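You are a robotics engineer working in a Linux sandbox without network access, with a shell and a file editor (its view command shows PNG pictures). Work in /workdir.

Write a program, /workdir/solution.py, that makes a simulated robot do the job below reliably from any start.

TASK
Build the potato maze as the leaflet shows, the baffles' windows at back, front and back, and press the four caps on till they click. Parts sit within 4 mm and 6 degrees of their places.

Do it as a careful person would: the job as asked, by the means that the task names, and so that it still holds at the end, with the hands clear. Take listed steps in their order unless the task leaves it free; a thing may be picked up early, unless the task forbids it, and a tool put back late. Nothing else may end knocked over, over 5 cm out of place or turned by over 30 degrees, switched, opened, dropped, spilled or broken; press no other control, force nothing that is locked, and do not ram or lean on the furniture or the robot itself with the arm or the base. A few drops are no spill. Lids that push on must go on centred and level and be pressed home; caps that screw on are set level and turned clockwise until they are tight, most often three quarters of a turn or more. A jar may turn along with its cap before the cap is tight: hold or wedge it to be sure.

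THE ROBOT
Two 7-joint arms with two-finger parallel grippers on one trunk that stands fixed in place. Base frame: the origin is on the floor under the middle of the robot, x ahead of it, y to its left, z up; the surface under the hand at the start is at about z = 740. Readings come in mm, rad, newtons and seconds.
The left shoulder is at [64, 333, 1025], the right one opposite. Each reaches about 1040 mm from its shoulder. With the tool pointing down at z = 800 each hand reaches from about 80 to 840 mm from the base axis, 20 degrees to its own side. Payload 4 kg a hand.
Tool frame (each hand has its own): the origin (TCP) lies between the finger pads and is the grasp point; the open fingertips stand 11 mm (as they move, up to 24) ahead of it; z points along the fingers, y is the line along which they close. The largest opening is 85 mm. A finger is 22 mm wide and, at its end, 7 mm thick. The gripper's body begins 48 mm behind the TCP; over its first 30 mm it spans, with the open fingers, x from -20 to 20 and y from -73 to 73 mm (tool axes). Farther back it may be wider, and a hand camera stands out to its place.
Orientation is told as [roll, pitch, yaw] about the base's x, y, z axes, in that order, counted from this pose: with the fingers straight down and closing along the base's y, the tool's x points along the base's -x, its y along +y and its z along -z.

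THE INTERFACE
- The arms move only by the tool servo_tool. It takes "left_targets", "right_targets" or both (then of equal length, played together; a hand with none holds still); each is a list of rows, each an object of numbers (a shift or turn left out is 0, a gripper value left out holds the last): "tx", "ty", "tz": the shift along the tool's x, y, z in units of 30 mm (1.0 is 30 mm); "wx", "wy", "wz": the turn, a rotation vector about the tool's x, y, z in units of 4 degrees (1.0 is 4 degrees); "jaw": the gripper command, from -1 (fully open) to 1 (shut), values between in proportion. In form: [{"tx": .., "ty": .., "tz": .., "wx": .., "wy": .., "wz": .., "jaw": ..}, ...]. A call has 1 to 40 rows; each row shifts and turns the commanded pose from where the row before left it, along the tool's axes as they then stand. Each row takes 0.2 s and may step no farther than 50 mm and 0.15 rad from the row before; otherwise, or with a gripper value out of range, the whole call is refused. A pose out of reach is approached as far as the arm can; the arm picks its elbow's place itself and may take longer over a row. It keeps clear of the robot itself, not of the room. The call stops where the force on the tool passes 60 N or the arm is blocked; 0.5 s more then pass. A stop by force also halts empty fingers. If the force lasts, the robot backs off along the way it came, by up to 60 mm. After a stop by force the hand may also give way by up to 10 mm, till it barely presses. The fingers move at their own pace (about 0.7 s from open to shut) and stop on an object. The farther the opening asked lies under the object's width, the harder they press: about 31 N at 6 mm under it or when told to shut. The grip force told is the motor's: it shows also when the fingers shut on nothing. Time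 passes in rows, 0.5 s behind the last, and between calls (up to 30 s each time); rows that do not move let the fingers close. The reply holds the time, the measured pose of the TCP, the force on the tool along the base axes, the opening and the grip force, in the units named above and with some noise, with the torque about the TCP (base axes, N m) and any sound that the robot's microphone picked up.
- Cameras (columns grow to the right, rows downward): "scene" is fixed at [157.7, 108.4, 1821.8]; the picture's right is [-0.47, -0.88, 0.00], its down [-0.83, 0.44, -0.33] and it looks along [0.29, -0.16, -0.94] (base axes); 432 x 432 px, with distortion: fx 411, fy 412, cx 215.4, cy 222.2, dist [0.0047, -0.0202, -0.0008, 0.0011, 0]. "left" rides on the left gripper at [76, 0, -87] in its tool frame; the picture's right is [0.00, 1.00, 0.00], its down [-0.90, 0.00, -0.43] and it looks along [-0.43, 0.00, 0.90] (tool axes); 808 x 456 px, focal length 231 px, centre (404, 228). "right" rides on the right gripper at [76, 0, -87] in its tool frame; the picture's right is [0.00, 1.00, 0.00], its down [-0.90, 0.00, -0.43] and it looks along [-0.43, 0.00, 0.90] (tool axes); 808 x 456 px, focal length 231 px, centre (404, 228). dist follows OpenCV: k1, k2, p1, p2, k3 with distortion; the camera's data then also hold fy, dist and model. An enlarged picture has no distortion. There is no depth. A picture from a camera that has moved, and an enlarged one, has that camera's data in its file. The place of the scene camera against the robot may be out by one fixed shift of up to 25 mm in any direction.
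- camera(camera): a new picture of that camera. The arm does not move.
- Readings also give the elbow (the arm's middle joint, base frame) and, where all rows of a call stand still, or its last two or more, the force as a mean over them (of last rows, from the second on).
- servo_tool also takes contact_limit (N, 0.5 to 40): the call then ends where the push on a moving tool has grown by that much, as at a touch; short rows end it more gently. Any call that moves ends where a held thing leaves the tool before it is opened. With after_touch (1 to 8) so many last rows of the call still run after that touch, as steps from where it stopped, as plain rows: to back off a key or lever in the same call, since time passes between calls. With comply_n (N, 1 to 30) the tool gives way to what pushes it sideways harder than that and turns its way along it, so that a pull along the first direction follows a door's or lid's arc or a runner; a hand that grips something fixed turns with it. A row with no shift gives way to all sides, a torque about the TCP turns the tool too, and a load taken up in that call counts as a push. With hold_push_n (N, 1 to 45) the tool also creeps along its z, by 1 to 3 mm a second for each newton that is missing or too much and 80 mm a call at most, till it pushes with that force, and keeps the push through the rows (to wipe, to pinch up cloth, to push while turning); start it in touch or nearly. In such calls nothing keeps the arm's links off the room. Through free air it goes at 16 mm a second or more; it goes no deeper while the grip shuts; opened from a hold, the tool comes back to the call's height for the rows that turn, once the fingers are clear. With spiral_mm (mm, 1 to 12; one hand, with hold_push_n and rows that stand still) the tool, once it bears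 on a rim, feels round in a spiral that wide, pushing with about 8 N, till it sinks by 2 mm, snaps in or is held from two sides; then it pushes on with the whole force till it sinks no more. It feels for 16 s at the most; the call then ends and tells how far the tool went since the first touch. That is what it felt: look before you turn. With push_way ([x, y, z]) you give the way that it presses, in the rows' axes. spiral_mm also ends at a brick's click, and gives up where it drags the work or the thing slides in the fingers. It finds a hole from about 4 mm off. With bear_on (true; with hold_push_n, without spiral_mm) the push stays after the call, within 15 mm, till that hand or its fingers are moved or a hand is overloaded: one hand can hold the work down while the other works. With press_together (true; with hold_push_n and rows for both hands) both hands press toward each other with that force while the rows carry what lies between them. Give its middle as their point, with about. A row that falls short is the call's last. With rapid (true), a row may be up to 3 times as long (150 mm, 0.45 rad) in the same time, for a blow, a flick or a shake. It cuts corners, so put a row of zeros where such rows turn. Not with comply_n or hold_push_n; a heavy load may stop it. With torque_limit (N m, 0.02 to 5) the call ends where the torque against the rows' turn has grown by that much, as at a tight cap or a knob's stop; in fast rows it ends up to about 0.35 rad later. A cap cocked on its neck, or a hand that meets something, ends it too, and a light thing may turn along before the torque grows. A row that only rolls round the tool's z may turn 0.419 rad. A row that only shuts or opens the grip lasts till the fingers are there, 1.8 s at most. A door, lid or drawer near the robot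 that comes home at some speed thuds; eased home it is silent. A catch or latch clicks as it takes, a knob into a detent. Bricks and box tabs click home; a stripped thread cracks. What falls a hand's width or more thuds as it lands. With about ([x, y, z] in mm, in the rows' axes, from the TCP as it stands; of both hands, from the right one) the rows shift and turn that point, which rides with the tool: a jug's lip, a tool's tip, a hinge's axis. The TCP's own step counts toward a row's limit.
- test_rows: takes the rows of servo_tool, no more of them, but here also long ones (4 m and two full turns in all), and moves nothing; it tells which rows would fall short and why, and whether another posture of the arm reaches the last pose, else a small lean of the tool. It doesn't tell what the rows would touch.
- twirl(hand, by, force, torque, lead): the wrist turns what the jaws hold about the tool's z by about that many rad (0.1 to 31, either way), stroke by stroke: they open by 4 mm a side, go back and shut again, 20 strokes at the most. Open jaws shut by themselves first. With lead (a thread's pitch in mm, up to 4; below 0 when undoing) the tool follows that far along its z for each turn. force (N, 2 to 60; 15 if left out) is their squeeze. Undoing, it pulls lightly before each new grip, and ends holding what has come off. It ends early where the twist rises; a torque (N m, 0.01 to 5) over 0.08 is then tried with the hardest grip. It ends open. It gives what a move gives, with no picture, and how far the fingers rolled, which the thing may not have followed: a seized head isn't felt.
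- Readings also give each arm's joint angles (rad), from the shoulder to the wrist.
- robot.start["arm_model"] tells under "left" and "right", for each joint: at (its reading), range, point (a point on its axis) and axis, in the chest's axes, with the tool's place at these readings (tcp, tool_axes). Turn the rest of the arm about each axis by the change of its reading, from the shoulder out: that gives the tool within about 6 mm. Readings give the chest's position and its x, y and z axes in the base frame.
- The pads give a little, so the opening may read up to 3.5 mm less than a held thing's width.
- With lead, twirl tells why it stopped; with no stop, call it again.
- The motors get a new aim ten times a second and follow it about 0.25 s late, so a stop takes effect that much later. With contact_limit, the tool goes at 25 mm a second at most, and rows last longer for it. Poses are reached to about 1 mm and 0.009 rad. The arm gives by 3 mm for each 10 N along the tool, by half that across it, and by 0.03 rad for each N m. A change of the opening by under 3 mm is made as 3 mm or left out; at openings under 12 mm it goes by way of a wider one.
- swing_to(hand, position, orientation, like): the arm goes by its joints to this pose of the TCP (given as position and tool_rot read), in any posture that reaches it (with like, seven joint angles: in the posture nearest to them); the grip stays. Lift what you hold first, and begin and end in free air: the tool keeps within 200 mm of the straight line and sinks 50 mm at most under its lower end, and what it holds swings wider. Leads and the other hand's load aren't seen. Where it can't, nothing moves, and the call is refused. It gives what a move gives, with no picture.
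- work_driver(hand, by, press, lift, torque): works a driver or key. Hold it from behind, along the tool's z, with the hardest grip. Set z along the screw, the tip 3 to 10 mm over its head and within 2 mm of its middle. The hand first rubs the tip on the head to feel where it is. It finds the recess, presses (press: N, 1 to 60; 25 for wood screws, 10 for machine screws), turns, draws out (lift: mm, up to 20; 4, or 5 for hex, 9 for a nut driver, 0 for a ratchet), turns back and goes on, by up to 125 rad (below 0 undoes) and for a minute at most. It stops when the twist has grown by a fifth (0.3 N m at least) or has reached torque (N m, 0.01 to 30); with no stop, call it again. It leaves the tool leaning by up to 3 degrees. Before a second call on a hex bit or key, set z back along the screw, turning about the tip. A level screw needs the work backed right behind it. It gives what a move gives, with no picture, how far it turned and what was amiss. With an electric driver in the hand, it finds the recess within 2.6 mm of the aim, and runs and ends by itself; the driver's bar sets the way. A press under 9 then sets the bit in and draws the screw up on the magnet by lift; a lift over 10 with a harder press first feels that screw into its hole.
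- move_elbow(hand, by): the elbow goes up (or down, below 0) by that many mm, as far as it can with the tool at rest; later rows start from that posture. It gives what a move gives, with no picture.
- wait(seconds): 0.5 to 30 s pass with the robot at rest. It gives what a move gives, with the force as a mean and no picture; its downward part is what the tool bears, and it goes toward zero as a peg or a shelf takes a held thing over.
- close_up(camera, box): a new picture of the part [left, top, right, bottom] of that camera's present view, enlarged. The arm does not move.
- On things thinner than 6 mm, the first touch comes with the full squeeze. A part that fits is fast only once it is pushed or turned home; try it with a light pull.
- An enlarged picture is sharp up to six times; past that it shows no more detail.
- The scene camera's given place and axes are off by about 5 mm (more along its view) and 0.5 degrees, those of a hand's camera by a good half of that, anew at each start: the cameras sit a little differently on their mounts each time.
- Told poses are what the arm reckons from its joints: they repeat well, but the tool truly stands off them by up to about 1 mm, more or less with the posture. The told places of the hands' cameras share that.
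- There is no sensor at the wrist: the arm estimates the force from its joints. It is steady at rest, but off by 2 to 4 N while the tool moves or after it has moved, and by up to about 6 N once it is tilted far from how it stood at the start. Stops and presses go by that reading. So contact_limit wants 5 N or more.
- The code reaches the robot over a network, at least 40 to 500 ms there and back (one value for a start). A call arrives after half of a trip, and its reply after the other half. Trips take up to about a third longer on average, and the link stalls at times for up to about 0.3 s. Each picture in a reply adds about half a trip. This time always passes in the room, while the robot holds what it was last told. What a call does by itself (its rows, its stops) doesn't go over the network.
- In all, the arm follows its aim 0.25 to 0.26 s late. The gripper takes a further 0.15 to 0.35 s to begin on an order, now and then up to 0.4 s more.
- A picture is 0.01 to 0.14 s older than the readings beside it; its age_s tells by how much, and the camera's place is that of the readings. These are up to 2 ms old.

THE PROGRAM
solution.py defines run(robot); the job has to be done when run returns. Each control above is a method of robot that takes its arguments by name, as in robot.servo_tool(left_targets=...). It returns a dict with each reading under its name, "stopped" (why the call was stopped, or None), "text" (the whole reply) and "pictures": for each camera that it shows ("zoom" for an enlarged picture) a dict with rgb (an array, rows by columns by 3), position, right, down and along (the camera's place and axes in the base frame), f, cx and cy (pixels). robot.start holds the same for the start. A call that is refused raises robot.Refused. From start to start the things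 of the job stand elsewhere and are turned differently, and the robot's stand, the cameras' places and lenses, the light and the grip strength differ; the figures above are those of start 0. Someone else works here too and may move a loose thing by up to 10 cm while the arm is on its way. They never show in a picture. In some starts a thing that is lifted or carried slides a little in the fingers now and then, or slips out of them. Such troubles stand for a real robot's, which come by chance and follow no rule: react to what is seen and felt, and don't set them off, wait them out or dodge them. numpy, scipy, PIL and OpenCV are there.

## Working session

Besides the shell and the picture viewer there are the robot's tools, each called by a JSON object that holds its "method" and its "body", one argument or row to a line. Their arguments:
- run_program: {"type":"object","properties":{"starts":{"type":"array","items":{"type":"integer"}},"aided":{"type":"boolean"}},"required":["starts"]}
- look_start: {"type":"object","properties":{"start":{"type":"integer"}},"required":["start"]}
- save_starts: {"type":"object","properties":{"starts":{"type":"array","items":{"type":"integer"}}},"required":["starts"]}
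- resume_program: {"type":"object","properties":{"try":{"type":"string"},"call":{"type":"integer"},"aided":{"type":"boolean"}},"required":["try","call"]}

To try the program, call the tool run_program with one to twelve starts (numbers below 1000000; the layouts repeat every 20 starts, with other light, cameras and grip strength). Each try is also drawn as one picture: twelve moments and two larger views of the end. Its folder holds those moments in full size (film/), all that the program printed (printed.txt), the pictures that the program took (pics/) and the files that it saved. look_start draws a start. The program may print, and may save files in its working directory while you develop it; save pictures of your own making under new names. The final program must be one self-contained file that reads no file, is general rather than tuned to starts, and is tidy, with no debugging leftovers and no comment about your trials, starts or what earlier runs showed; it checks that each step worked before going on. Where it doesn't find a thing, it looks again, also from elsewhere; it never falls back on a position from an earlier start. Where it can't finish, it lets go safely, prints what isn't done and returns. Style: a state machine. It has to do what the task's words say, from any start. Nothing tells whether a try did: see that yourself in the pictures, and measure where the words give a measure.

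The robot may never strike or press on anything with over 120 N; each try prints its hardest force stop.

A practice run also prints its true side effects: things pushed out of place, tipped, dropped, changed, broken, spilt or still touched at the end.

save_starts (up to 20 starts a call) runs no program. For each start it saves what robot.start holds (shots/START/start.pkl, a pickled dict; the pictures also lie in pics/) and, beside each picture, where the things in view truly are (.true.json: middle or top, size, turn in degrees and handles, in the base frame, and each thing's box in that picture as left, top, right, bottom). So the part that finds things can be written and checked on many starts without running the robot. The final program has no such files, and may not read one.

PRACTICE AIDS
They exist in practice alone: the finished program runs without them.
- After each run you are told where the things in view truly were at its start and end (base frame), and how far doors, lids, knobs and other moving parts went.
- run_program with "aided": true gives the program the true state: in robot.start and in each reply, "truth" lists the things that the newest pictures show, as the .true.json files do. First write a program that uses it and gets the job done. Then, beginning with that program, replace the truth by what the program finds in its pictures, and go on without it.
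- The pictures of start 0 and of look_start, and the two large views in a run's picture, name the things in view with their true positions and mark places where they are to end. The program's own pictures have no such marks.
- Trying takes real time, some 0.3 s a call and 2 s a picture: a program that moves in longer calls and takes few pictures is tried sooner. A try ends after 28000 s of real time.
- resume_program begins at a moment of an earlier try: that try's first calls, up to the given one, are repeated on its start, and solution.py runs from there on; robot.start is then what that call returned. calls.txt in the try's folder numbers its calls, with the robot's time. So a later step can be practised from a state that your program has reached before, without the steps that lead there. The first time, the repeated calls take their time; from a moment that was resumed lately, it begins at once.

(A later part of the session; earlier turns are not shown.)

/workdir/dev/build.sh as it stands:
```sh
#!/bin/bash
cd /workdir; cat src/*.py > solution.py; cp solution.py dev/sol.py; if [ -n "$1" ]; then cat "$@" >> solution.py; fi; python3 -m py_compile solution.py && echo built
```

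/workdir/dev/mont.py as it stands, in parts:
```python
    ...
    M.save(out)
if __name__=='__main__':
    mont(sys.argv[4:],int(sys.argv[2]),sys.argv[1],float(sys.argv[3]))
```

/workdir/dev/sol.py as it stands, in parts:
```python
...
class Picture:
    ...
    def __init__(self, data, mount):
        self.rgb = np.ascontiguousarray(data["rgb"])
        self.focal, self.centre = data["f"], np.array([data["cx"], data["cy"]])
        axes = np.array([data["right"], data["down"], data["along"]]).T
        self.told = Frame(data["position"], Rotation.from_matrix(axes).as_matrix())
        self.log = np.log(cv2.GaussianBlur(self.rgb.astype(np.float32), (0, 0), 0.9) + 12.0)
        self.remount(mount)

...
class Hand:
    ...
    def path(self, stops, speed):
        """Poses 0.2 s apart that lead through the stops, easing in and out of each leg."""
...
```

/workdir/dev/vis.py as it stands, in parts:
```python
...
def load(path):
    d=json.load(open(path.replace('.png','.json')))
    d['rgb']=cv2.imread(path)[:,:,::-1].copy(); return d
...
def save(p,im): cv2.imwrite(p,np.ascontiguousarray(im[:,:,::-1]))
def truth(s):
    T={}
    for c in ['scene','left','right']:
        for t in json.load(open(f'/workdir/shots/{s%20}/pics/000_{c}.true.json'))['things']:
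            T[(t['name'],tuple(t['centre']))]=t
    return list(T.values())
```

View /workdir/v/a.png

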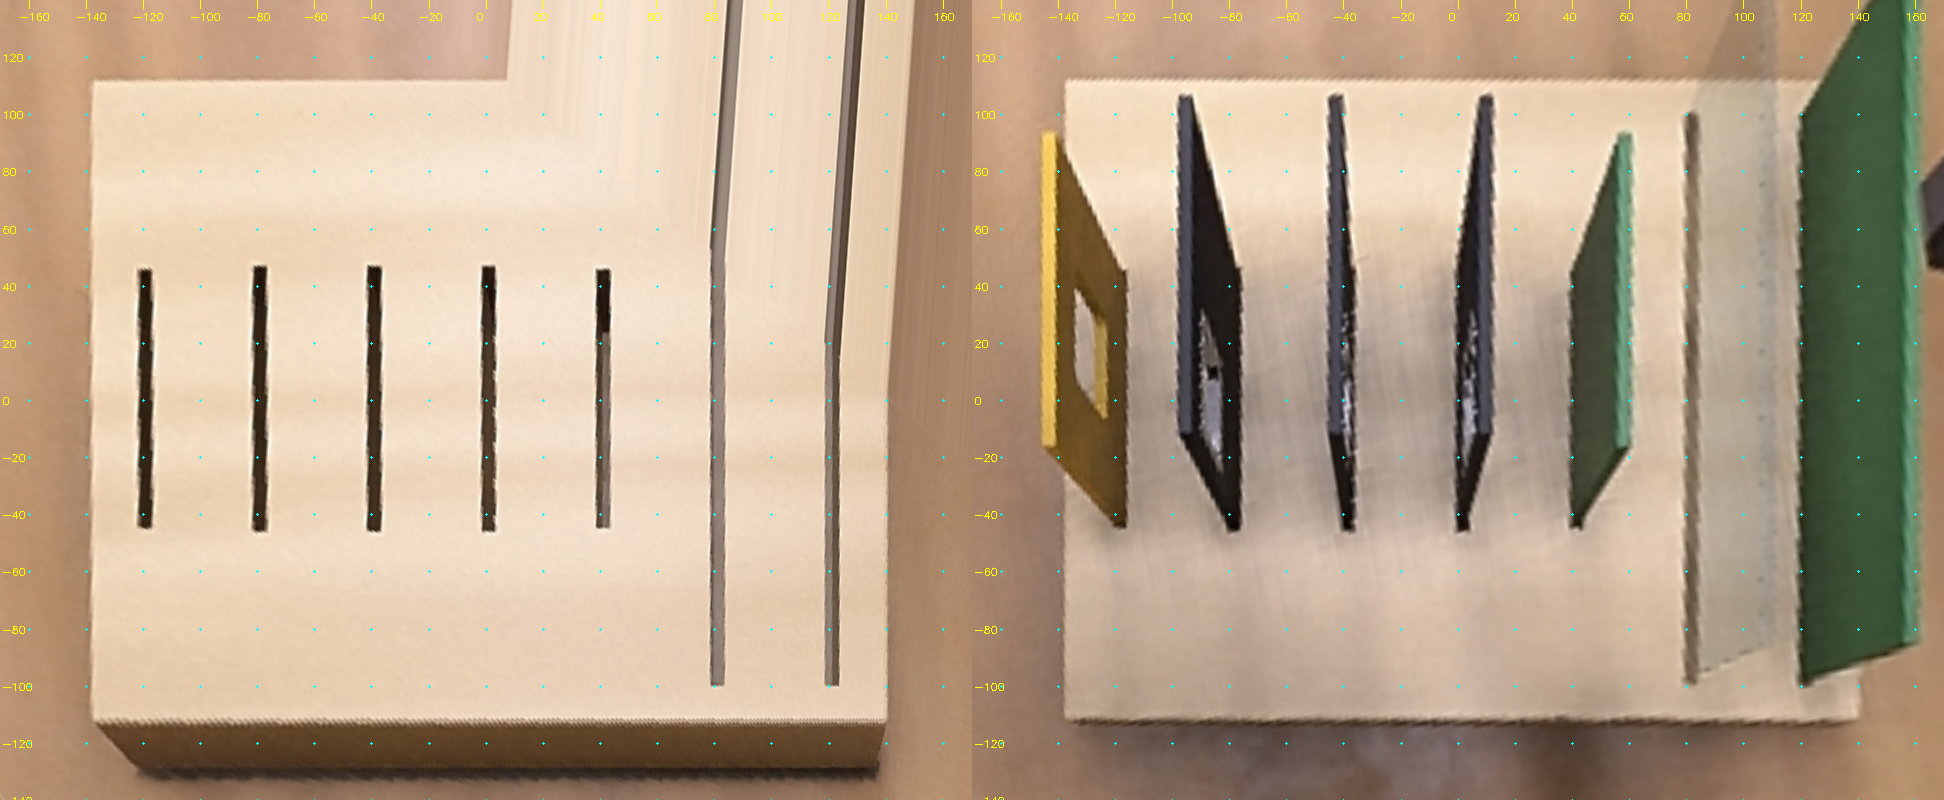

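```bash
cd /workdir && mkdir -p old && cp -r src old/src1 && cat > src/a_head.py <<'E'
"""Builds the potato maze with two arms, guided by the hand cameras."""
import cv2
import numpy as np
from scipy.spatial.transform import Rotation

# The robot (mm, rad).
SHOULDERS = {"left": np.array([62.0, 332.0, 1025.0]), "right": np.array([62.0, -332.0, 1025.0])}
ARM_LENGTH, WRIST_TO_TCP = 735.0, 309.5
POINTING_DOWN = np.diag([1.0, -1.0, -1.0])
CAMERA_PLACE = np.array([76.0, 0.0, -87.0])
CAMERA_AXES = np.array([[0.0, 1.0, 0.0], [-0.9035, 0.0, -0.4287], [-0.4287, 0.0, 0.9035]]).T
CAMERA_SIZE, CAMERA_FOCAL = np.array([808.0, 456.0]), 231.0
WIDEST_TWIST = np.radians(150)
UP = np.array([0.0, 0.0, 1.0])
TABLE = 740.0

# The kit (mm). The maze's frame lies in the middle of the base's top: the pot is at -x, the back at +y.
BASE_HEIGHT = 24.0
CORNERS = [(-105.0, 50.0), (105.0, 50.0), (105.0, -50.0), (-105.0, -50.0)]
SLOTS, RECESS_X = (-18.0, 23.0, 64.0), -60.6
SOCKET_DEPTH, SLOT_DEPTH, RECESS_DEPTH = 17.0, 14.0, 6.0
POST_HEIGHT, PIN_HEIGHT, WALL_HEIGHT, BAFFLE_HEIGHT, POT_HEIGHT, SOIL_HEIGHT = 108.0, 16.0, 89.0, 102.0, 37.0, 26.0
LID_THICKNESS, CAP_HEIGHT, TRAY_FLOOR = 4.0, 17.0, 4.0
RACK_HEIGHT, RACK_SLOT_DEPTH, RACK_PITCH = 22.0, 15.0, 40.0
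STAND_HEIGHT, STAND_HOLE_DEPTH, STAND_PITCH = 22.0, 17.0, 54.0

# Colours, as the logarithms of red / green and of green / blue.
WOOD, CREAM, BROWN, CLAY = (0.27, 0.19), (0.14, 0.13), (0.33, 0.33), (0.55, 0.13)
RED, GREEN, YELLOW, GREY = (0.98, 0.0), (-0.4, 0.29), (0.28, 0.7), (0.08, -0.05)
E
cat > src/b_geom.py <<'E'


# ---------------------------------------------------------------- geometry

def spin(vector):
    return Rotation.from_rotvec(vector).as_matrix()


def rotation_vector(matrix):
    return Rotation.from_matrix(matrix).as_rotvec()


def turn(angle):
    return spin([0.0, 0.0, angle])


def wrap(angle, period=2 * np.pi):
    return (angle + period / 2) % period - period / 2


def heading(vector):
    return float(np.arctan2(vector[1], vector[0]))


def flat_distance(a, b):
    return float(np.hypot(a[0] - b[0], a[1] - b[1]))


class Frame:
    """A rigid pose: a place and three axes, which may be given as a yaw."""

    def __init__(self, place, axes=0.0):
        self.place = np.array(place, float)
        self.axes = turn(axes) if np.isscalar(axes) else np.array(axes, float)

    @property
    def yaw(self):
        return heading(self.axes[:, 0])

    @property
    def lean(self):
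        return float(np.arccos(min(1.0, abs(self.axes[2, 2]))))

    def __matmul__(self, other):
        return Frame(self.at(other.place), self.axes @ other.axes)

    def inverse(self):
        return Frame(-self.axes.T @ self.place, self.axes.T)

    def at(self, points):
        return np.asarray(points, float) @ self.axes.T + self.place

    def local(self, points):
        return (np.asarray(points, float) - self.place) @ self.axes

    def shifted(self, shift):
        return Frame(self.place + shift, self.axes)

    def raised(self, height):
        return self.shifted(height * UP)

    def moved(self, x=0.0, y=0.0, z=0.0, yaw=0.0):
        return self @ Frame([x, y, z], yaw)

    def nudged(self, change):
        """Shifted along and turned about its own axes by the six numbers."""
        return self @ Frame(change[:3], spin(change[3:]))

    def upright(self):
        return Frame(self.place, self.yaw)


def tool_pose(place, yaw, lean=0.0):
    """Fingers down, the camera on the side of the yaw. A lean swings the fingertips to that side."""
    return Frame(place, turn(yaw) @ spin([0.0, -lean, 0.0]) @ POINTING_DOWN)
E
cat > src/c_shapes.py <<'E'


# ---------------------------------------------------------------- shapes
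# An outline is an array of rows, each a point on an edge and the edge's direction there.
# A box is its lowest and its highest corner.

def polyline(corners, step=2.0):
    rows = []
    for start, end in zip(np.array(corners[:-1], float), np.array(corners[1:], float)):
        length = np.linalg.norm(end - start)
        count = max(1, int(length / step))
        shares = (np.arange(count)[:, None] + 0.5) / count
        rows.append(np.hstack([start + shares * (end - start), np.tile((end - start) / length, (count, 1))]))
    return np.vstack(rows)


def rectangle(x, y, length, width, z=0.0, step=2.0):
    signs = ((-1, -1), (1, -1), (1, 1), (-1, 1), (-1, -1))
    return polyline([(x + a * length / 2, y + b * width / 2, z) for a, b in signs], step)


def circle(x, y, radius, z=0.0, count=36):
    angle = np.arange(count) * 2 * np.pi / count
    cos, sin, zero = np.cos(angle), np.sin(angle), np.zeros(count)
    return np.stack([x + radius * cos, y + radius * sin, zero + z, -sin, cos, zero], 1)


def box(length, width, low, high, x=0.0, y=0.0):
    return np.array([[x - length / 2, y - width / 2, low], [x + length / 2, y + width / 2, high]])


def lathe(*profile):
    """Points on a convex body of revolution, from its radii at some heights."""
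    return np.vstack([circle(0, 0, radius, z, 72)[:, :3] for radius, z in profile])


def silhouette(body, eye, count=48):
    view = body.mean(0) - eye
    axes = Rotation.align_vectors([view], [UP])[0].as_matrix()
    seen = (body - eye) @ axes
    flat = seen[:, :2] / seen[:, 2:]
    hull = cv2.convexHull((1000 * flat).astype(np.float32), returnPoints=False)[:, 0]
    hull = np.r_[hull, hull[0]]
    covered = np.r_[0, np.cumsum(np.linalg.norm(np.diff(flat[hull], axis=0), axis=1))]
    wanted = (np.arange(count) + 0.5) / count * covered[-1]
    side = np.searchsorted(covered, wanted) - 1
    way = np.diff(body[hull], axis=0)[side]
    points = body[hull[side]] + way * ((wanted - covered[side]) / np.diff(covered)[side])[:, None]
    return np.hstack([points, way / np.linalg.norm(way, axis=1, keepdims=True)])


class Shape:
    """How a kind of thing looks: its sharp edges, its round bodies, the boxes that it fills,
    spots that have its colour, and how many turns about its axis leave it the same (0: any)."""

    def __init__(self, boxes, edges=(), bodies=(), colour=WOOD, spots=(), symmetry=2):
        self.boxes, self.bodies = np.array(boxes), bodies
        self.edges = np.vstack([np.zeros((0, 6)), *edges])
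        self.colour, self.spots, self.symmetry = np.array(colour), np.array(spots, float).reshape(-1, 3), symmetry
        self.low, self.high = self.boxes[:, 0].min(0), self.boxes[:, 1].max(0)
        self.corners = np.stack(np.meshgrid(*zip(self.low, self.high)), -1).reshape(-1, 3)


def panel_shape(length, height, colour):
    edges = [rectangle(0, 0, length, 4, z, 3.0) for z in (0, height)]
    for x in (-length / 2, length / 2):
        edges += [polyline([(x, y, 0), (x, y, height)], 3.0) for y in (-2, 2)]
        edges += [polyline([(x, -1.2, z), (x, 1.2, z)], 0.4) for z in (0, height)]
    spots = [(x, 0, height) for x in np.linspace(-length / 2 + 5, length / 2 - 5, 12)]
    return Shape([box(length, 4, 0, height)], edges, colour=colour, spots=spots)


def post_shape():
    half, lip, core, top = 9.8, 2.4, 5.0, POST_HEIGHT
    boxes = [box(2 * half, 2 * half, 0, SOCKET_DEPTH), box(2 * core, 2 * core, 0, top), box(7, 7, top, top + PIN_HEIGHT)]
    boxes += [box(half - lip, half - lip, 0, top, a * (half + lip) / 2, b * (half + lip) / 2)
              for a in (-1, 1) for b in (-1, 1)]
    rim = [(-half, -half), (-lip, -half), (-lip, -core), (lip, -core), (lip, -half), (half, -half)]
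    side = np.vstack([polyline([(x, y, top) for x, y in rim], 1.2),
                      polyline([(-half, -half, top), (-half, -half, 0)], 4.0),
                      polyline([(-half, -half, 0), (half, -half, 0)], 1.2),
                      polyline([(-lip, -half, top), (-lip, -half, SOCKET_DEPTH), (lip, -half, SOCKET_DEPTH),
                                (lip, -half, top)], 4.0)])
    edges = [(side.reshape(-1, 3) @ turn(k * np.pi / 2)).reshape(-1, 6) for k in range(4)]
    return Shape(boxes, edges + [circle(0, 0, 1.65, top + PIN_HEIGHT, 16)], symmetry=4)


def grid(length, width, z):
    return [(x * length, y * width, z) for x in np.linspace(-0.5, 0.5, 6) for y in np.linspace(-0.5, 0.5, 4)]


BAFFLE = panel_shape(90, BAFFLE_HEIGHT, GREY)
WINDOW_WALL, SHORT_WALL = panel_shape(88, WALL_HEIGHT, YELLOW), panel_shape(88, WALL_HEIGHT, GREEN)
LONG_WALL, PANE = panel_shape(198, WALL_HEIGHT, GREEN), panel_shape(198, WALL_HEIGHT, CREAM)
RACK_ORDER = (WINDOW_WALL, BAFFLE, BAFFLE, BAFFLE, SHORT_WALL, PANE, LONG_WALL)
POST = post_shape()
BASE = Shape([box(244, 134, -BASE_HEIGHT, 0)],
             [rectangle(0, 0, 244, 134, step=6.0), circle(RECESS_X, 0, 23.3)]
             + [rectangle(x, y, 20, 20) for x, y in CORNERS] + [rectangle(x, 0, 4.4, 90.6, step=3.0) for x in SLOTS],
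             spots=grid(200, 70, 0), symmetry=1)
RACK = Shape([box(224, 278, -RACK_HEIGHT, 0)],
             [rectangle(0, 0, 224, 278, step=4.0)]
             + [rectangle(0, (k - 3) * RACK_PITCH, 2 * shape.high[0] + 1.6, 4.8, step=4.0)
                for k, shape in enumerate(RACK_ORDER)],
             colour=CREAM, spots=grid(200, 250, 0), symmetry=1)
STAND = Shape([box(200, 36, -STAND_HEIGHT, 0)],
              [rectangle(0, 0, 200, 36)] + [rectangle((k - 1.5) * STAND_PITCH, 0, 20.4, 20.4) for k in range(4)],
              colour=CREAM, spots=grid(190, 30, 0))
POT = Shape([box(54, 54, 0, POT_HEIGHT)], [circle(0, 0, 27, POT_HEIGHT), circle(0, 0, 24, POT_HEIGHT)],
            [lathe((22, 0), (27, POT_HEIGHT))], CLAY, circle(0, 0, 25.5, POT_HEIGHT, 24)[:, :3], 0)
POTATO = Shape([box(37, 37, 0, 42), box(10, 10, 42, 55)], (),
               [lathe((10, 0), (15, 5), (18, 13), (18.5, 21), (17.5, 29), (14, 36), (7, 41))],
               BROWN, circle(0, 0, 12, 30, 12)[:, :3], 0)
LID = Shape([box(240, 130, 0, LID_THICKNESS), box(23, 23, LID_THICKNESS, 27)],
            [rectangle(0, 0, 240, 130, LID_THICKNESS, 4.0)] + [circle(x, y, 4.75, LID_THICKNESS, 20) for x, y in CORNERS],
            colour=GREEN, spots=grid(190, 110, LID_THICKNESS))
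CAP = Shape([box(20, 20, 0, CAP_HEIGHT)], (), [lathe((10, 0), (10, 15), (9.4, 16.4), (8, CAP_HEIGHT))],
            RED, circle(0, 0, 5, CAP_HEIGHT - 3, 8)[:, :3], 0)


def finger_reach(opening):
    """How far the fingertips stand ahead of the TCP."""
    return float(np.interp(opening, [20, 37, 54, 70, 85], [24, 22.6, 20, 16.5, 11]))


def gripper_shape(opening):
    tip, boxes = finger_reach(opening), [box(40, 76, -78, -48), box(76, 90, -200, -78)]
    for side in (-1, 1):
        boxes += [box(length, width, tip - far, tip - near, y=side * (opening / 2 + out + width / 2))
                  for length, width, out, near, far in ((22, 7.5, 0, 0, 38), (16, 9, 7, 10, 45), (28, 24, 6, 36, 60),
                                                        (40, 44 - opening / 6, 0, 52, 100))]
    return Shape(boxes)


class Thing:
    """Something on the table, with the pose where it was last seen."""

    def __init__(self, name, shape, pose=None):
        self.name, self.shape, self.pose = name, shape, pose

    @property
    def corners(self):
        return self.pose.at(self.shape.corners)

    def hides(self, points, eye, margin):
        """Which points cannot be seen from the eye for this thing's boxes, grown by the margin."""
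        start = self.pose.local(points)[:, None]
        ray = self.pose.local(eye) - start + 1e-9
        first, second = ((self.shape.boxes[:, k] + sign * margin - start) / ray for k, sign in ((0, -1), (1, 1)))
        enter, leave = np.minimum(first, second).max(2), np.maximum(first, second).min(2)
        return ((np.maximum(enter, 0) < np.minimum(leave, 1))).any(1)

    def outline(self, eye, others=()):
        """The edges that show from the eye, in the thing's own frame."""
        edges = self.shape.edges
        edges = edges[~self.hides(self.pose.at(edges[:, :3]), eye, -0.05)]
        edges = np.vstack([edges] + [silhouette(body, self.pose.local(eye)) for body in self.shape.bodies])
        for other in others:
            if other is not self:
                edges = edges[~other.hides(self.pose.at(edges[:, :3]), eye, -0.1)]
        return edges
E
rm src/c_pic.py; cat > src/d_vision.py <<'E'


# ---------------------------------------------------------------- pictures

class Picture:
    """A hand camera's picture, with the fingers that stand in it."""

    def __init__(self, data, hand):
        self.hand, self.tool = hand, hand.pose
        self.focal, self.centre = data["f"], np.array([data["cx"], data["cy"]])
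        axes = np.array([data["right"], data["down"], data["along"]]).T
        self.told = Frame(data["position"], Rotation.from_matrix(axes).as_matrix())
        self.log = np.log(cv2.GaussianBlur(np.asarray(data["rgb"], np.float32), (0, 0), 0.9) + 12.0)
        self.gripper = Thing("gripper", gripper_shape(hand.width), self.tool)

    @property
    def camera(self):
        return self.told.nudged(self.hand.mount)

    def pixels(self, seen):
        return self.centre + self.focal * seen[..., :2] / np.maximum(seen[..., 2:], 1.0)

    def project(self, points):
        return self.pixels(self.camera.local(points))

    def shows(self, pixels, margin=3.0):
        return np.all((pixels > margin) & (pixels < np.array(self.log.shape[1::-1]) - margin), axis=-1)

    def sample(self, pixels):
        spots = (pixels - 0.5).astype(np.float32)
        return cv2.remap(self.log, spots[..., 0], spots[..., 1], cv2.INTER_LINEAR, borderMode=cv2.BORDER_REPLICATE)

    def visible(self, points, others):
        seen = self.shows(self.project(points))
        for other in [self.gripper, *others]:
            seen &= ~other.hides(points, self.camera.place, -0.1)
        return seen

    def colours(self, points):
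        return self.sample(self.project(points)[None])[0]

    def edge_peaks(self, pixels, normals, span, count=5):
        """The strongest edges within the span (px) across each point: their offsets and their clearness (0 to 1)."""
        steps = np.arange(-span - 1, span + 1.01, 0.5)
        rays = pixels[:, None] + steps[None, :, None] * normals[:, None]
        along = normals[:, None, ::-1] * [1, -1]
        profile = np.mean([self.sample(rays + k * along) for k in range(-2, 3)], 0)
        slope = np.linalg.norm(profile[:, 2:] - profile[:, :-2], axis=2) / np.sqrt(3)
        before, middle, after = slope[:, :-2], slope[:, 1:-1], slope[:, 2:]
        strength = np.where((middle >= before) & (middle > after), middle, 0.0)
        offsets = steps[2:-2] + 0.25 * (before - after) / np.minimum(before - 2 * middle + after, -1e-6)
        best = np.argsort(-strength, 1)[:, :count]
        offsets, strength = np.take_along_axis(offsets, best, 1), np.take_along_axis(strength, best, 1)
        floor = np.maximum(0.025, 0.15 * strength[:, :1])
        return np.clip(offsets, -span, span), strength ** 3 / (strength ** 3 + floor ** 3)

    def plan_view(self, centre, z, half, step):
        """Edge directions (doubled angles, as complex numbers) and colours on a level square around the centre."""
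        line = np.arange(-2 * half, 2 * half + 1) * step / 2
        points = np.stack(np.meshgrid(centre[0] + line, centre[1] + line, [z], indexing="ij"), -1)[:, :, 0]
        pixels = self.project(points)
        view = cv2.GaussianBlur(self.sample(pixels), (0, 0), 0.7)
        slope = np.gradient(view, axis=0) + 1j * np.gradient(view, axis=1)
        field = (slope ** 2).mean(2) / ((abs(slope) ** 2).mean(2) + 0.03 ** 2) * self.shows(pixels)
        field = cv2.GaussianBlur(field.real, (0, 0), 1.3) + 1j * cv2.GaussianBlur(field.imag, (0, 0), 1.3)
        return field[::2, ::2].astype(np.complex64), np.where(self.shows(pixels)[..., None], view, 0)[::2, ::2]


def colour_match(colours, colour):
    return np.exp(-((-np.diff(colours) - colour) ** 2).sum(-1) / (2 * 0.17 ** 2))


def best_change(offsets, clearness, slopes, blur, reach, start):
    """The change, in standard deviations, that lays the most outline points on edges. Many starts
    climb while the edges are sharpened from the reach down to their own blur; the best one remains."""
    changes = start[None]
    if reach > 1.5:
        changes = np.vstack([changes, np.random.default_rng(0).normal(size=(255, len(start)))])
    trust = min(0.1, 15.0 / len(slopes))
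    for width in np.r_[np.geomspace(reach / 4, 0.2, 6), 0, 0]:
        sigma = np.hypot(blur, width)
        misses = offsets - ((changes - start) @ slopes.T)[..., None]
        likeness = clearness * np.exp(-0.5 * (misses / sigma[:, None]) ** 2)
        score = likeness.max(2).sum(1) * trust - 0.1 * (changes ** 2).sum(1)
        keep = np.argsort(-score)[:max(1, len(changes) // 2)]
        changes, likeness, misses = changes[keep], likeness[keep] * trust / sigma[:, None] ** 2, misses[keep]
        curvature = (likeness.sum(2)[:, None] * slopes.T) @ slopes + np.eye(len(start))
        pull = (likeness * misses).sum(2) @ slopes - changes
        changes = changes + np.linalg.solve(curvature, pull[..., None])[..., 0]
    return changes[0]


def fit(thing, pictures, spread, others=(), pivot=None):
    """Moves the thing until its outline lies on the pictures' edges, and returns the share that does.
    The spread tells how far it may shift along and turn about the pivot's axes; six more numbers
    let the camera's mount change too."""
    pivot, hand = pivot or thing.pose, pictures[0].hand
    held, mount = pivot.inverse() @ thing.pose, hand.mount
    scale = np.diag(np.r_[spread, np.zeros(12 - len(spread))])[np.flatnonzero(spread)]
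    change = np.zeros(len(scale))

    def apply(values):
        thing.pose, hand.mount = pivot.nudged((values @ scale)[:6]) @ held, mount + (values @ scale)[6:]

    def measure(picture, reach):
        edges = thing.outline(picture.camera.place, [picture.gripper, *others])
        edges = edges[picture.shows(picture.project(thing.pose.at(edges[:, :3])))]
        if not len(edges):
            return None
        points = thing.pose.at(edges[:, :3])
        pixels, size = picture.project(points), picture.camera.local(points)[:, 2:] / picture.focal
        normals = (picture.project(thing.pose.at(edges[:, :3] + 0.1 * edges[:, 3:])) - pixels)[:, ::-1] * [-1, 1]
        normals /= np.linalg.norm(normals, axis=1, keepdims=True) + 1e-9
        slopes = []
        for step in 0.01 * np.eye(len(change)):
            apply(change + step)
            slopes.append(((picture.project(thing.pose.at(edges[:, :3])) - pixels) * normals).sum(1) / 0.01)
        apply(change)
        slopes = np.transpose(slopes) * size
        reach = reach or 2.5 * np.percentile(np.linalg.norm(slopes, axis=1), 80)
        offsets, clearness = picture.edge_peaks(pixels, normals, np.clip(reach / np.median(size), 3, 120))
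        return offsets * size, clearness, slopes, np.hypot(0.15, 0.5 * size[:, 0]), np.full(len(edges), reach)

    for reach in (None, 1.5, 1.0):
        found = [rows for rows in (measure(picture, reach) for picture in pictures) if rows]
        if sum(len(rows[0]) for rows in found) < 12:
            apply(0 * change)
            return 0.0
        offsets, clearness, slopes, blur, reaches = map(np.concatenate, zip(*found))
        step = best_change(offsets, clearness, slopes, blur, reaches.max(), change) - change
        change += step
        apply(change)
    misses = offsets - (slopes @ step)[:, None]
    return float((clearness * (abs(misses) < 0.25 + 1.5 * blur[:, None])).max(1).mean())


def search(things, picture, centre, radius, yaws, count=3):
    """The poses within the radius where the first thing, with the others that it bears, best matches the picture."""
    lead, step = things[0], 3.0 if radius > 100 and len(yaws) > 1 else 2.0
    edges, spots = [], []
    for thing in things:
        frame = lead.pose.upright().inverse() @ thing.pose
        rows = thing.outline(thing.pose.place + 1e5 * UP, things)
        rows = rows[abs(rows[:, 5]) < 0.5]
        edges.append(np.hstack([frame.at(rows[:, :3]), rows[:, 3:] @ frame.axes.T]))
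        spots += [(frame.at(spot), thing.shape.colour) for spot in thing.shape.spots]
    edges = np.vstack(edges)
    edges = edges[::1 + len(edges) // 160]
    cells = int(radius / step)
    margin = int(np.hypot(edges[:, 0], edges[:, 1]).max() / step) + 2
    views, matches, best = {}, {}, []

    def window(image, point):
        x, y = margin + np.round(point[:2] / step).astype(int)
        return image[x:x + 2 * cells + 1, y:y + 2 * cells + 1]

    def view(point):
        z = 4 * round(point[2] / 4)
        if z not in views:
            views[z] = picture.plan_view(centre, lead.pose.place[2] + z, cells + margin, step)
        return views[z]

    def match(point, colour):
        key = (round(point[2] / 4), *colour)
        if key not in matches:
            matches[key] = colour_match(view(point)[1], colour)
        return matches[key]

    for yaw in yaws:
        turned = (edges.reshape(-1, 3) @ turn(yaw).T).reshape(-1, 6)
        score = -sum(window(view(row)[0], row) * complex(row[3], -row[4]) ** 2 for row in turned).real / len(edges)
        if spots:
            score *= 0.2 + sum(window(match(spot, colour), turn(yaw) @ spot) for spot, colour in spots) / len(spots)
        for _ in range(count):
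            x, y = np.unravel_index(np.argmax(score), score.shape)
            place = [centre[0] + (x - cells) * step, centre[1] + (y - cells) * step, lead.pose.place[2]]
            best.append((float(score[x, y]), Frame(place, yaw)))
            score[max(0, x - 5):x + 6, max(0, y - 5):y + 6] = -1
    poses = []
    for score, pose in sorted(best, key=lambda item: -item[0]):
        if len(poses) < count and not any(flat_distance(pose.place, other.place) < 12
                                          and abs(wrap(pose.yaw - other.yaw)) < 0.2 for _, other in poses):
            poses.append((score, pose))
    return poses
E
mv src/d_hand.py old/d_hand_old.py
cat > dev/off.py <<'E'
"""offline helpers: load logged pictures as Picture objects, draw overlays"""
import sys,glob,json,time; sys.path.insert(0,'/workdir/dev')
from sol import *
import vis
from vis import save,truth
np.set_printoptions(precision=2,suppress=True,linewidth=200)
rad,deg=np.radians,np.degrees
ML=np.array([-0.94,3.54,0.03,.00577,.00748,-.00584]); MR=np.array([-3.71,-0.27,-4.96,.0005,-.0011,-.0025])
class H: pass
def pic(path,mount=np.zeros(6),width=85):
    d=vis.load(path); h=H(); h.mount=np.array(mount,float); h.width=width
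    cam=Frame(d['position'],Rotation.from_matrix(np.array([d['right'],d['down'],d['along']]).T).as_matrix())
    h.pose=cam@Frame(CAMERA_PLACE,CAMERA_AXES).inverse()
    p=Picture(d,h); p.rgb=d['rgb']; return p
def P(run,n,m=np.zeros(6),width=85): return pic(glob.glob(f'/workdir/runs/{run:03d}_*/pics/{n:03d}_*.png')[0],m,width)
def draw(p,things,others=(),scale=1,crop=None,gripper=False,gain=1):
    im=cv2.resize(np.clip(p.rgb*float(gain),0,255).astype(np.uint8),None,fx=scale,fy=scale,interpolation=cv2.INTER_CUBIC); U=[]
    for t in things:
        e=t.outline(p.camera.place,[p.gripper,*things,*others]); u=p.project(t.pose.at(e[:,:3]))*scale; U.append(u)
        for a in u:
            if 0<=a[0]<im.shape[1] and 0<=a[1]<im.shape[0]: im[int(a[1]),int(a[0])]=(0,255,255); im[int(a[1]),min(int(a[0])+1,im.shape[1]-1)]=(0,255,255)
    if gripper:
        for b in p.gripper.shape.boxes[[0,2,3,4,5]]:
            c=p.project(p.tool.at(Shape([b]).corners))*scale
            cv2.polylines(im,[cv2.convexHull(c.astype(np.int32))],True,(255,0,255),1)
    if crop:
        u=np.vstack(U); lo=np.maximum(u.min(0)-crop,0).astype(int); hi=(u.max(0)+crop).astype(int); im=im[lo[1]:hi[1],lo[0]:hi[0]]
    return im
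def tile(ims,cols,out='/workdir/v/a.png'):
    h=max(i.shape[0] for i in ims); w=max(i.shape[1] for i in ims); M=np.zeros((h*((len(ims)+cols-1)//cols),w*cols,3),np.uint8)
    for k,i in enumerate(ims): M[k//cols*h:k//cols*h+i.shape[0],k%cols*w:k%cols*w+i.shape[1]]=i
    save(out,M)
def fmt(F): return f'{F.place} rot {deg(Rotation.from_matrix(F.axes).as_euler("xyz"))}'
E
dev/build.sh && cat > dev/t1.py <<'E'
from off import *
Z=np.zeros(6)
for s in range(20):
    T=truth(s); d={}
    for t in T: d.setdefault(t['name'],[]).append(t)
    out=[]
    for c,names in (('left',['base','rack']),('right',['base','stand','lid','pot','potato','cap'])):
        p=pic(f'shots/{s}/pics/000_{c}.png')
        for n in names:
            t0=time.time()
            shape,z,ref={'base':(BASE,764,d['maze base']),'rack':(RACK,762,d['black baffle']),'stand':(STAND,766,d['corner post']),'lid':(LID,744,d['maze lid']),'pot':(POT,744,d['clay pot']),'potato':(POTATO,744,d['seed potato']),'cap':(CAP,744,d['post cap'])}[n]
            th=[Thing(n,shape,Frame([0,0,z]))]
            tc=np.array(ref[0]['centre'],float)
            if n=='rack':
                th+=[Thing('p',sh,Frame([0,(k-3)*40,747])) for k,sh in enumerate(RACK_ORDER)]; tc=(np.array(d['window wall'][0]['centre'])+d['long wall'][0]['centre'])/2
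            if n=='stand':
                th+=[Thing('p',POST,Frame([(k-1.5)*54,0,749])) for k in range(4)]; tc=np.mean([t['centre'] for t in ref],0)
            yaws=np.arange(0,2*np.pi/shape.symmetry,rad(3)) if shape.symmetry else [0.]
            r=search(th,p,p.tool.place,330,yaws,5 if n=='cap' else 3)
            out.append(f"{c[0]}{n}:"+'/'.join(f"{sc:.2f}{'*' if flat_distance(f.place,tc)<12 else ''}" for sc,f in r)+(f' {time.time()-t0:.1f}s' if s==0 else ''))
    print(s,' '.join(out),flush=True)
E
python3 dev/t1.py
```

```text
built
0 lbase:0.68*/0.44*/0.39 0.8s lrack:0.41*/0.29/0.28 1.5s rbase:0.33/0.30/0.28 0.7s rstand:0.17/0.17*/0.16 0.5s rlid:0.70*/0.44/0.38 0.4s rpot:0.64*/0.17/0.13 0.1s rpotato:1.00*/0.29/0.29* 0.2s rcap:0.92/0.90/0.79/0.70*/0.16 0.1s
1 lbase:0.55*/0.37/0.36* lrack:0.39*/0.26/0.26 rbase:0.38/0.28/0.28 rstand:0.15*/0.15/0.15 rlid:0.44*/0.28/0.26 rpot:0.68*/0.15/0.14 rpotato:0.92*/0.37/0.32 rcap:0.89/0.87/0.86*/0.84/0.15
2 lbase:0.56*/0.36/0.34* lrack:0.51*/0.38/0.33 rbase:0.29/0.26/0.23 rstand:0.19*/0.18/0.17 rlid:0.64*/0.41/0.39 rpot:0.11/0.11/0.10 rpotato:0.35/0.26/0.24 rcap:0.61/0.58*/0.16/0.16/0.13
3 lbase:0.63*/0.40*/0.38 lrack:0.50*/0.38/0.37 rbase:0.64*/0.44*/0.40 rstand:0.16/0.15/0.15 rlid:0.41*/0.23/0.20 rpot:0.51*/0.12/0.10 rpotato:0.67*/0.32/0.25 rcap:0.79/0.78*/0.77/0.76/0.15
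4 lbase:0.65*/0.40/0.39* lrack:0.54*/0.39/0.35 rbase:0.42/0.37/0.26 rstand:0.15*/0.14/0.14 rlid:0.63*/0.36/0.33 rpot:0.68*/0.18/0.15 rpotato:1.01*/0.31/0.31 rcap:0.91/0.88/0.88/0.87*/0.16
5 lbase:0.57*/0.41/0.36* lrack:0.41*/0.32/0.28 rbase:0.68*/0.47*/0.39 rstand:0.25*/0.24*/0.20 rlid:0.77*/0.46/0.42 rpot:0.60*/0.14/0.11 rpotato:0.99*/0.31/0.28 rcap:0.90/0.88/0.86/0.81*/0.15
6 lbase:0.66*/0.41*/0.39* lrack:0.51*/0.36/0.33 rbase:0.23/0.22/0.19 rstand:0.22*/0.19/0.17 rlid:0.72*/0.43/0.43 rpot:0.77*/0.16*/0.10 rpotato:0.94*/0.34/0.32* rcap:0.94/0.90/0.81/0.62*/0.16
7 lbase:0.66*/0.41*/0.39 lrack:0.55*/0.38/0.37 rbase:0.64*/0.44*/0.39 rstand:0.25*/0.22/0.21 rlid:0.66*/0.42/0.42 rpot:0.65*/0.15*/0.12 rpotato:0.97*/0.32/0.28 rcap:0.90/0.90/0.88*/0.85/0.16
8 lbase:0.57*/0.39*/0.35 lrack:0.40*/0.29/0.22 rbase:0.36/0.25/0.21 rstand:0.17/0.17/0.17* rlid:0.72*/0.42/0.41 rpot:0.72*/0.16/0.14 rpotato:0.93*/0.31/0.30 rcap:0.90/0.87/0.69/0.59*/0.15
9 lbase:0.70*/0.42*/0.41 lrack:0.36*/0.28/0.24 rbase:0.63*/0.45*/0.41* rstand:0.20*/0.15/0.15 rlid:0.66*/0.42/0.36 rpot:0.44*/0.11*/0.10 rpotato:0.95*/0.29/0.29 rcap:0.89/0.86*/0.82/0.82/0.16
10 lbase:0.65*/0.41*/0.40 lrack:0.36*/0.27/0.27 rbase:0.71*/0.46*/0.41 rstand:0.20*/0.19/0.18 rlid:0.72*/0.42/0.40 rpot:0.60*/0.11*/0.10 rpotato:0.95*/0.30/0.29 rcap:0.94*/0.93/0.89/0.85/0.16
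11 lbase:0.60*/0.39*/0.37 lrack:0.49*/0.34/0.28 rbase:0.20/0.19/0.19 rstand:0.21/0.21*/0.20 rlid:0.70*/0.47/0.45 rpot:0.85*/0.15*/0.13 rpotato:0.75*/0.42*/0.30 rcap:0.83/0.72/0.63/0.41*/0.16
12 lbase:0.65*/0.40*/0.40 lrack:0.48*/0.33/0.33 rbase:0.67*/0.41*/0.31 rstand:0.17*/0.17/0.17* rlid:0.69*/0.39/0.37 rpot:0.56*/0.11*/0.11 rpotato:0.95*/0.31/0.25 rcap:0.93*/0.89/0.89/0.89/0.16
13 lbase:0.64*/0.41*/0.40* lrack:0.51*/0.36/0.36 rbase:0.24/0.23/0.22 rstand:0.19/0.18/0.18 rlid:0.64*/0.44/0.34 rpot:0.60*/0.17/0.13* rpotato:1.02*/0.25/0.24 rcap:0.92/0.91/0.91/0.79*/0.15
14 lbase:0.62*/0.40*/0.38* lrack:0.46*/0.28/0.28 rbase:0.36/0.35/0.27 rstand:0.17/0.17/0.16* rlid:0.54*/0.35/0.31 rpot:0.63*/0.17*/0.12 rpotato:1.04*/0.31/0.31 rcap:0.93/0.87/0.86*/0.67/0.15
15 lbase:0.63*/0.40/0.35 lrack:0.49*/0.36/0.35 rbase:0.43/0.40/0.35 rstand:0.16*/0.16/0.15 rlid:0.67*/0.40/0.39 rpot:0.72*/0.17/0.17 rpotato:0.96*/0.38/0.32 rcap:0.93/0.92/0.83/0.82*/0.16
16 lbase:0.58*/0.42/0.38* lrack:0.23/0.20/0.19 rbase:0.69*/0.41*/0.41 rstand:0.16/0.16/0.15 rlid:0.53*/0.32*/0.31 rpot:0.69*/0.17/0.14 rpotato:0.96*/0.38/0.38 rcap:0.93/0.88/0.86*/0.83/0.16
17 lbase:0.63*/0.44*/0.35 lrack:0.42*/0.27/0.25 rbase:0.60*/0.43*/0.33 rstand:0.15/0.15/0.15 rlid:0.40*/0.26/0.24 rpot:0.48*/0.15*/0.14 rpotato:0.96*/0.30/0.29 rcap:0.84/0.84/0.81*/0.77/0.15
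18 lbase:0.69*/0.42*/0.39 lrack:0.43*/0.31/0.30 rbase:0.63*/0.37*/0.37* rstand:0.17/0.17*/0.16 rlid:0.70*/0.44/0.43 rpot:0.12/0.10/0.09 rpotato:0.38/0.27/0.27 rcap:0.68/0.29*/0.22/0.18/0.15
19 lbase:0.65*/0.42/0.41* lrack:0.47*/0.29/0.29 rbase:0.20/0.20/0.19 rstand:0.23*/0.22/0.22* rlid:0.62*/0.40/0.40 rpot:0.68*/0.14/0.09 rpotato:0.87*/0.36*/0.27 rcap:0.93/0.88/0.81/0.67*/0.16
```

```bash
cd /workdir && cat > dev/t2.py <<'E'
from off import *
import sol
from scipy.optimize import minimize
def dims(make,x0,pose,pics,spread,others=(),steps=None):
    """coordinate search of shape dimensions by mean edge closeness"""
    x=np.array(x0,float); t=Thing('t',make(x),pose); fit(t,pics,spread,others)
    def cost(x):
        t.shape=make(x); s=0
        for p in pics:
            e=t.outline(p.camera.place,[p.gripper,*others]); e=e[p.shows(p.project(t.pose.at(e[:,:3])))]
            pts=t.pose.at(e[:,:3]); u=p.project(pts); n=(p.project(t.pose.at(e[:,:3]+.1*e[:,3:]))-u)[:,::-1]*[-1,1]; n/=np.linalg.norm(n,axis=1,keepdims=True)
            o,c=p.edge_peaks(u,n,6); s+=(c*np.exp(-.5*(o/1.0)**2)).max(1).mean()
        return s/len(pics)
    for w in (3,1.5,.7,.4):
        for k in range(len(x)):
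            c=[x+d*np.eye(len(x))[k] for d in np.linspace(-w,w,13)]; x=max(c,key=cost)
        t.shape=make(x); s=fit(t,pics,np.array(spread)*.3,others)
    print(x,fmt(t.pose),round(s,2)); return t
if __name__=='__main__':
    ims=[]
    p=[P(12,263,MR,23),P(12,271,MR,40),P(11,105,MR,40),P(12,269,MR,40)]
    t=dims(lambda x:Shape([box(x[0],x[1],-20,0)],[rectangle(0,0,x[0],x[1])]+[rectangle((k-1.5)*54,0,x[2],x[2]) for k in range(4)]),[206,42,21],Frame([442.5,-231.9,767],rad(-86)),[p[0],p[1],p[3]],[3,3,3,0,0,.02])
    ims+=[draw(q,[t],gripper=True) for q in p[1:]]
    p=[P(11,179,ML,24),P(11,247,ML,14),P(11,223,ML,4),P(11,214,ML,24)]
    t=dims(lambda x:Shape([box(x[0],x[1],-20,0)],[rectangle(0,0,x[0],x[1],step=4)]+[rectangle(0,(k-3)*40,2*s.high[0]+x[2],x[3],step=3) for k,s in enumerate(RACK_ORDER)]),[224,278,1.6,4.8],Frame([494.4,345.4,762],rad(-99)),p,[3,3,3,0,0,.02])
    ims+=[draw(p[0],[t],gripper=True)]
    p=[P(10,4,MR,70),P(10,10,MR,52)]
    t=dims(lambda x:Shape([box(54,54,0,37)],[circle(0,0,x[0],37),circle(0,0,x[1],37)],[lathe((x[2],0),(x[0],37))]),[27,24,22],Frame([356.8,-152.2,745]),p[:1],[3,3,.5,0,0,0])
    ims+=[draw(p[0],[t],gripper=True)]
    t=Thing('',POTATO,Frame([362,-224.6,745])); q=P(10,23,MR,55); print(fit(t,[p[0],q],[3,3,1,0,0,0]),fmt(t.pose)); ims+=[draw(q,[t],gripper=True)]
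    t=Thing('',POST,Frame([436.8,-151.1,750],rad(-86))); q=P(11,112,MR,20)
    t.pose=Frame(q.tool.place-102*UP,rad(-86)); print(fit(t,[q],[3,3,3,.02,.02,.02]),fmt(q.tool.inverse()@t.pose)); ims+=[draw(q,[t],gripper=True,gain=1.5)]
    q=P(12,292,MR,34); t=Thing('',CAP,Frame(q.tool.place-67*UP)); print(fit(t,[q],[3,3,3,0,0,0]),fmt(t.pose)); ims+=[draw(q,[t],gripper=True,gain=1.5)]
    tile(ims,2)
E
python3 dev/t2.py
```

```text
[204.87  42.37  20.75] [ 443.13 -231.71  765.24] rot [  0.     0.   -86.06] 0.57
[223.93 279.12   0.03   4.92] [495.06 344.06 762.34] rot [  0.    0.  -99.2] 0.9
[27.   27.   20.87] [ 357.24 -152.43  744.35] rot [0. 0. 0.] 0.95
0.5973712494872118 [ 364.32 -225.36  745.08] rot [0. 0. 0.]
0.8991435544282185 [ -1.05  -0.65 103.13] rot [ 179.78   -0.06 -179.97]
0.46365710021708123 [365.43 133.82 828.64] rot [0. 0. 0.]
```

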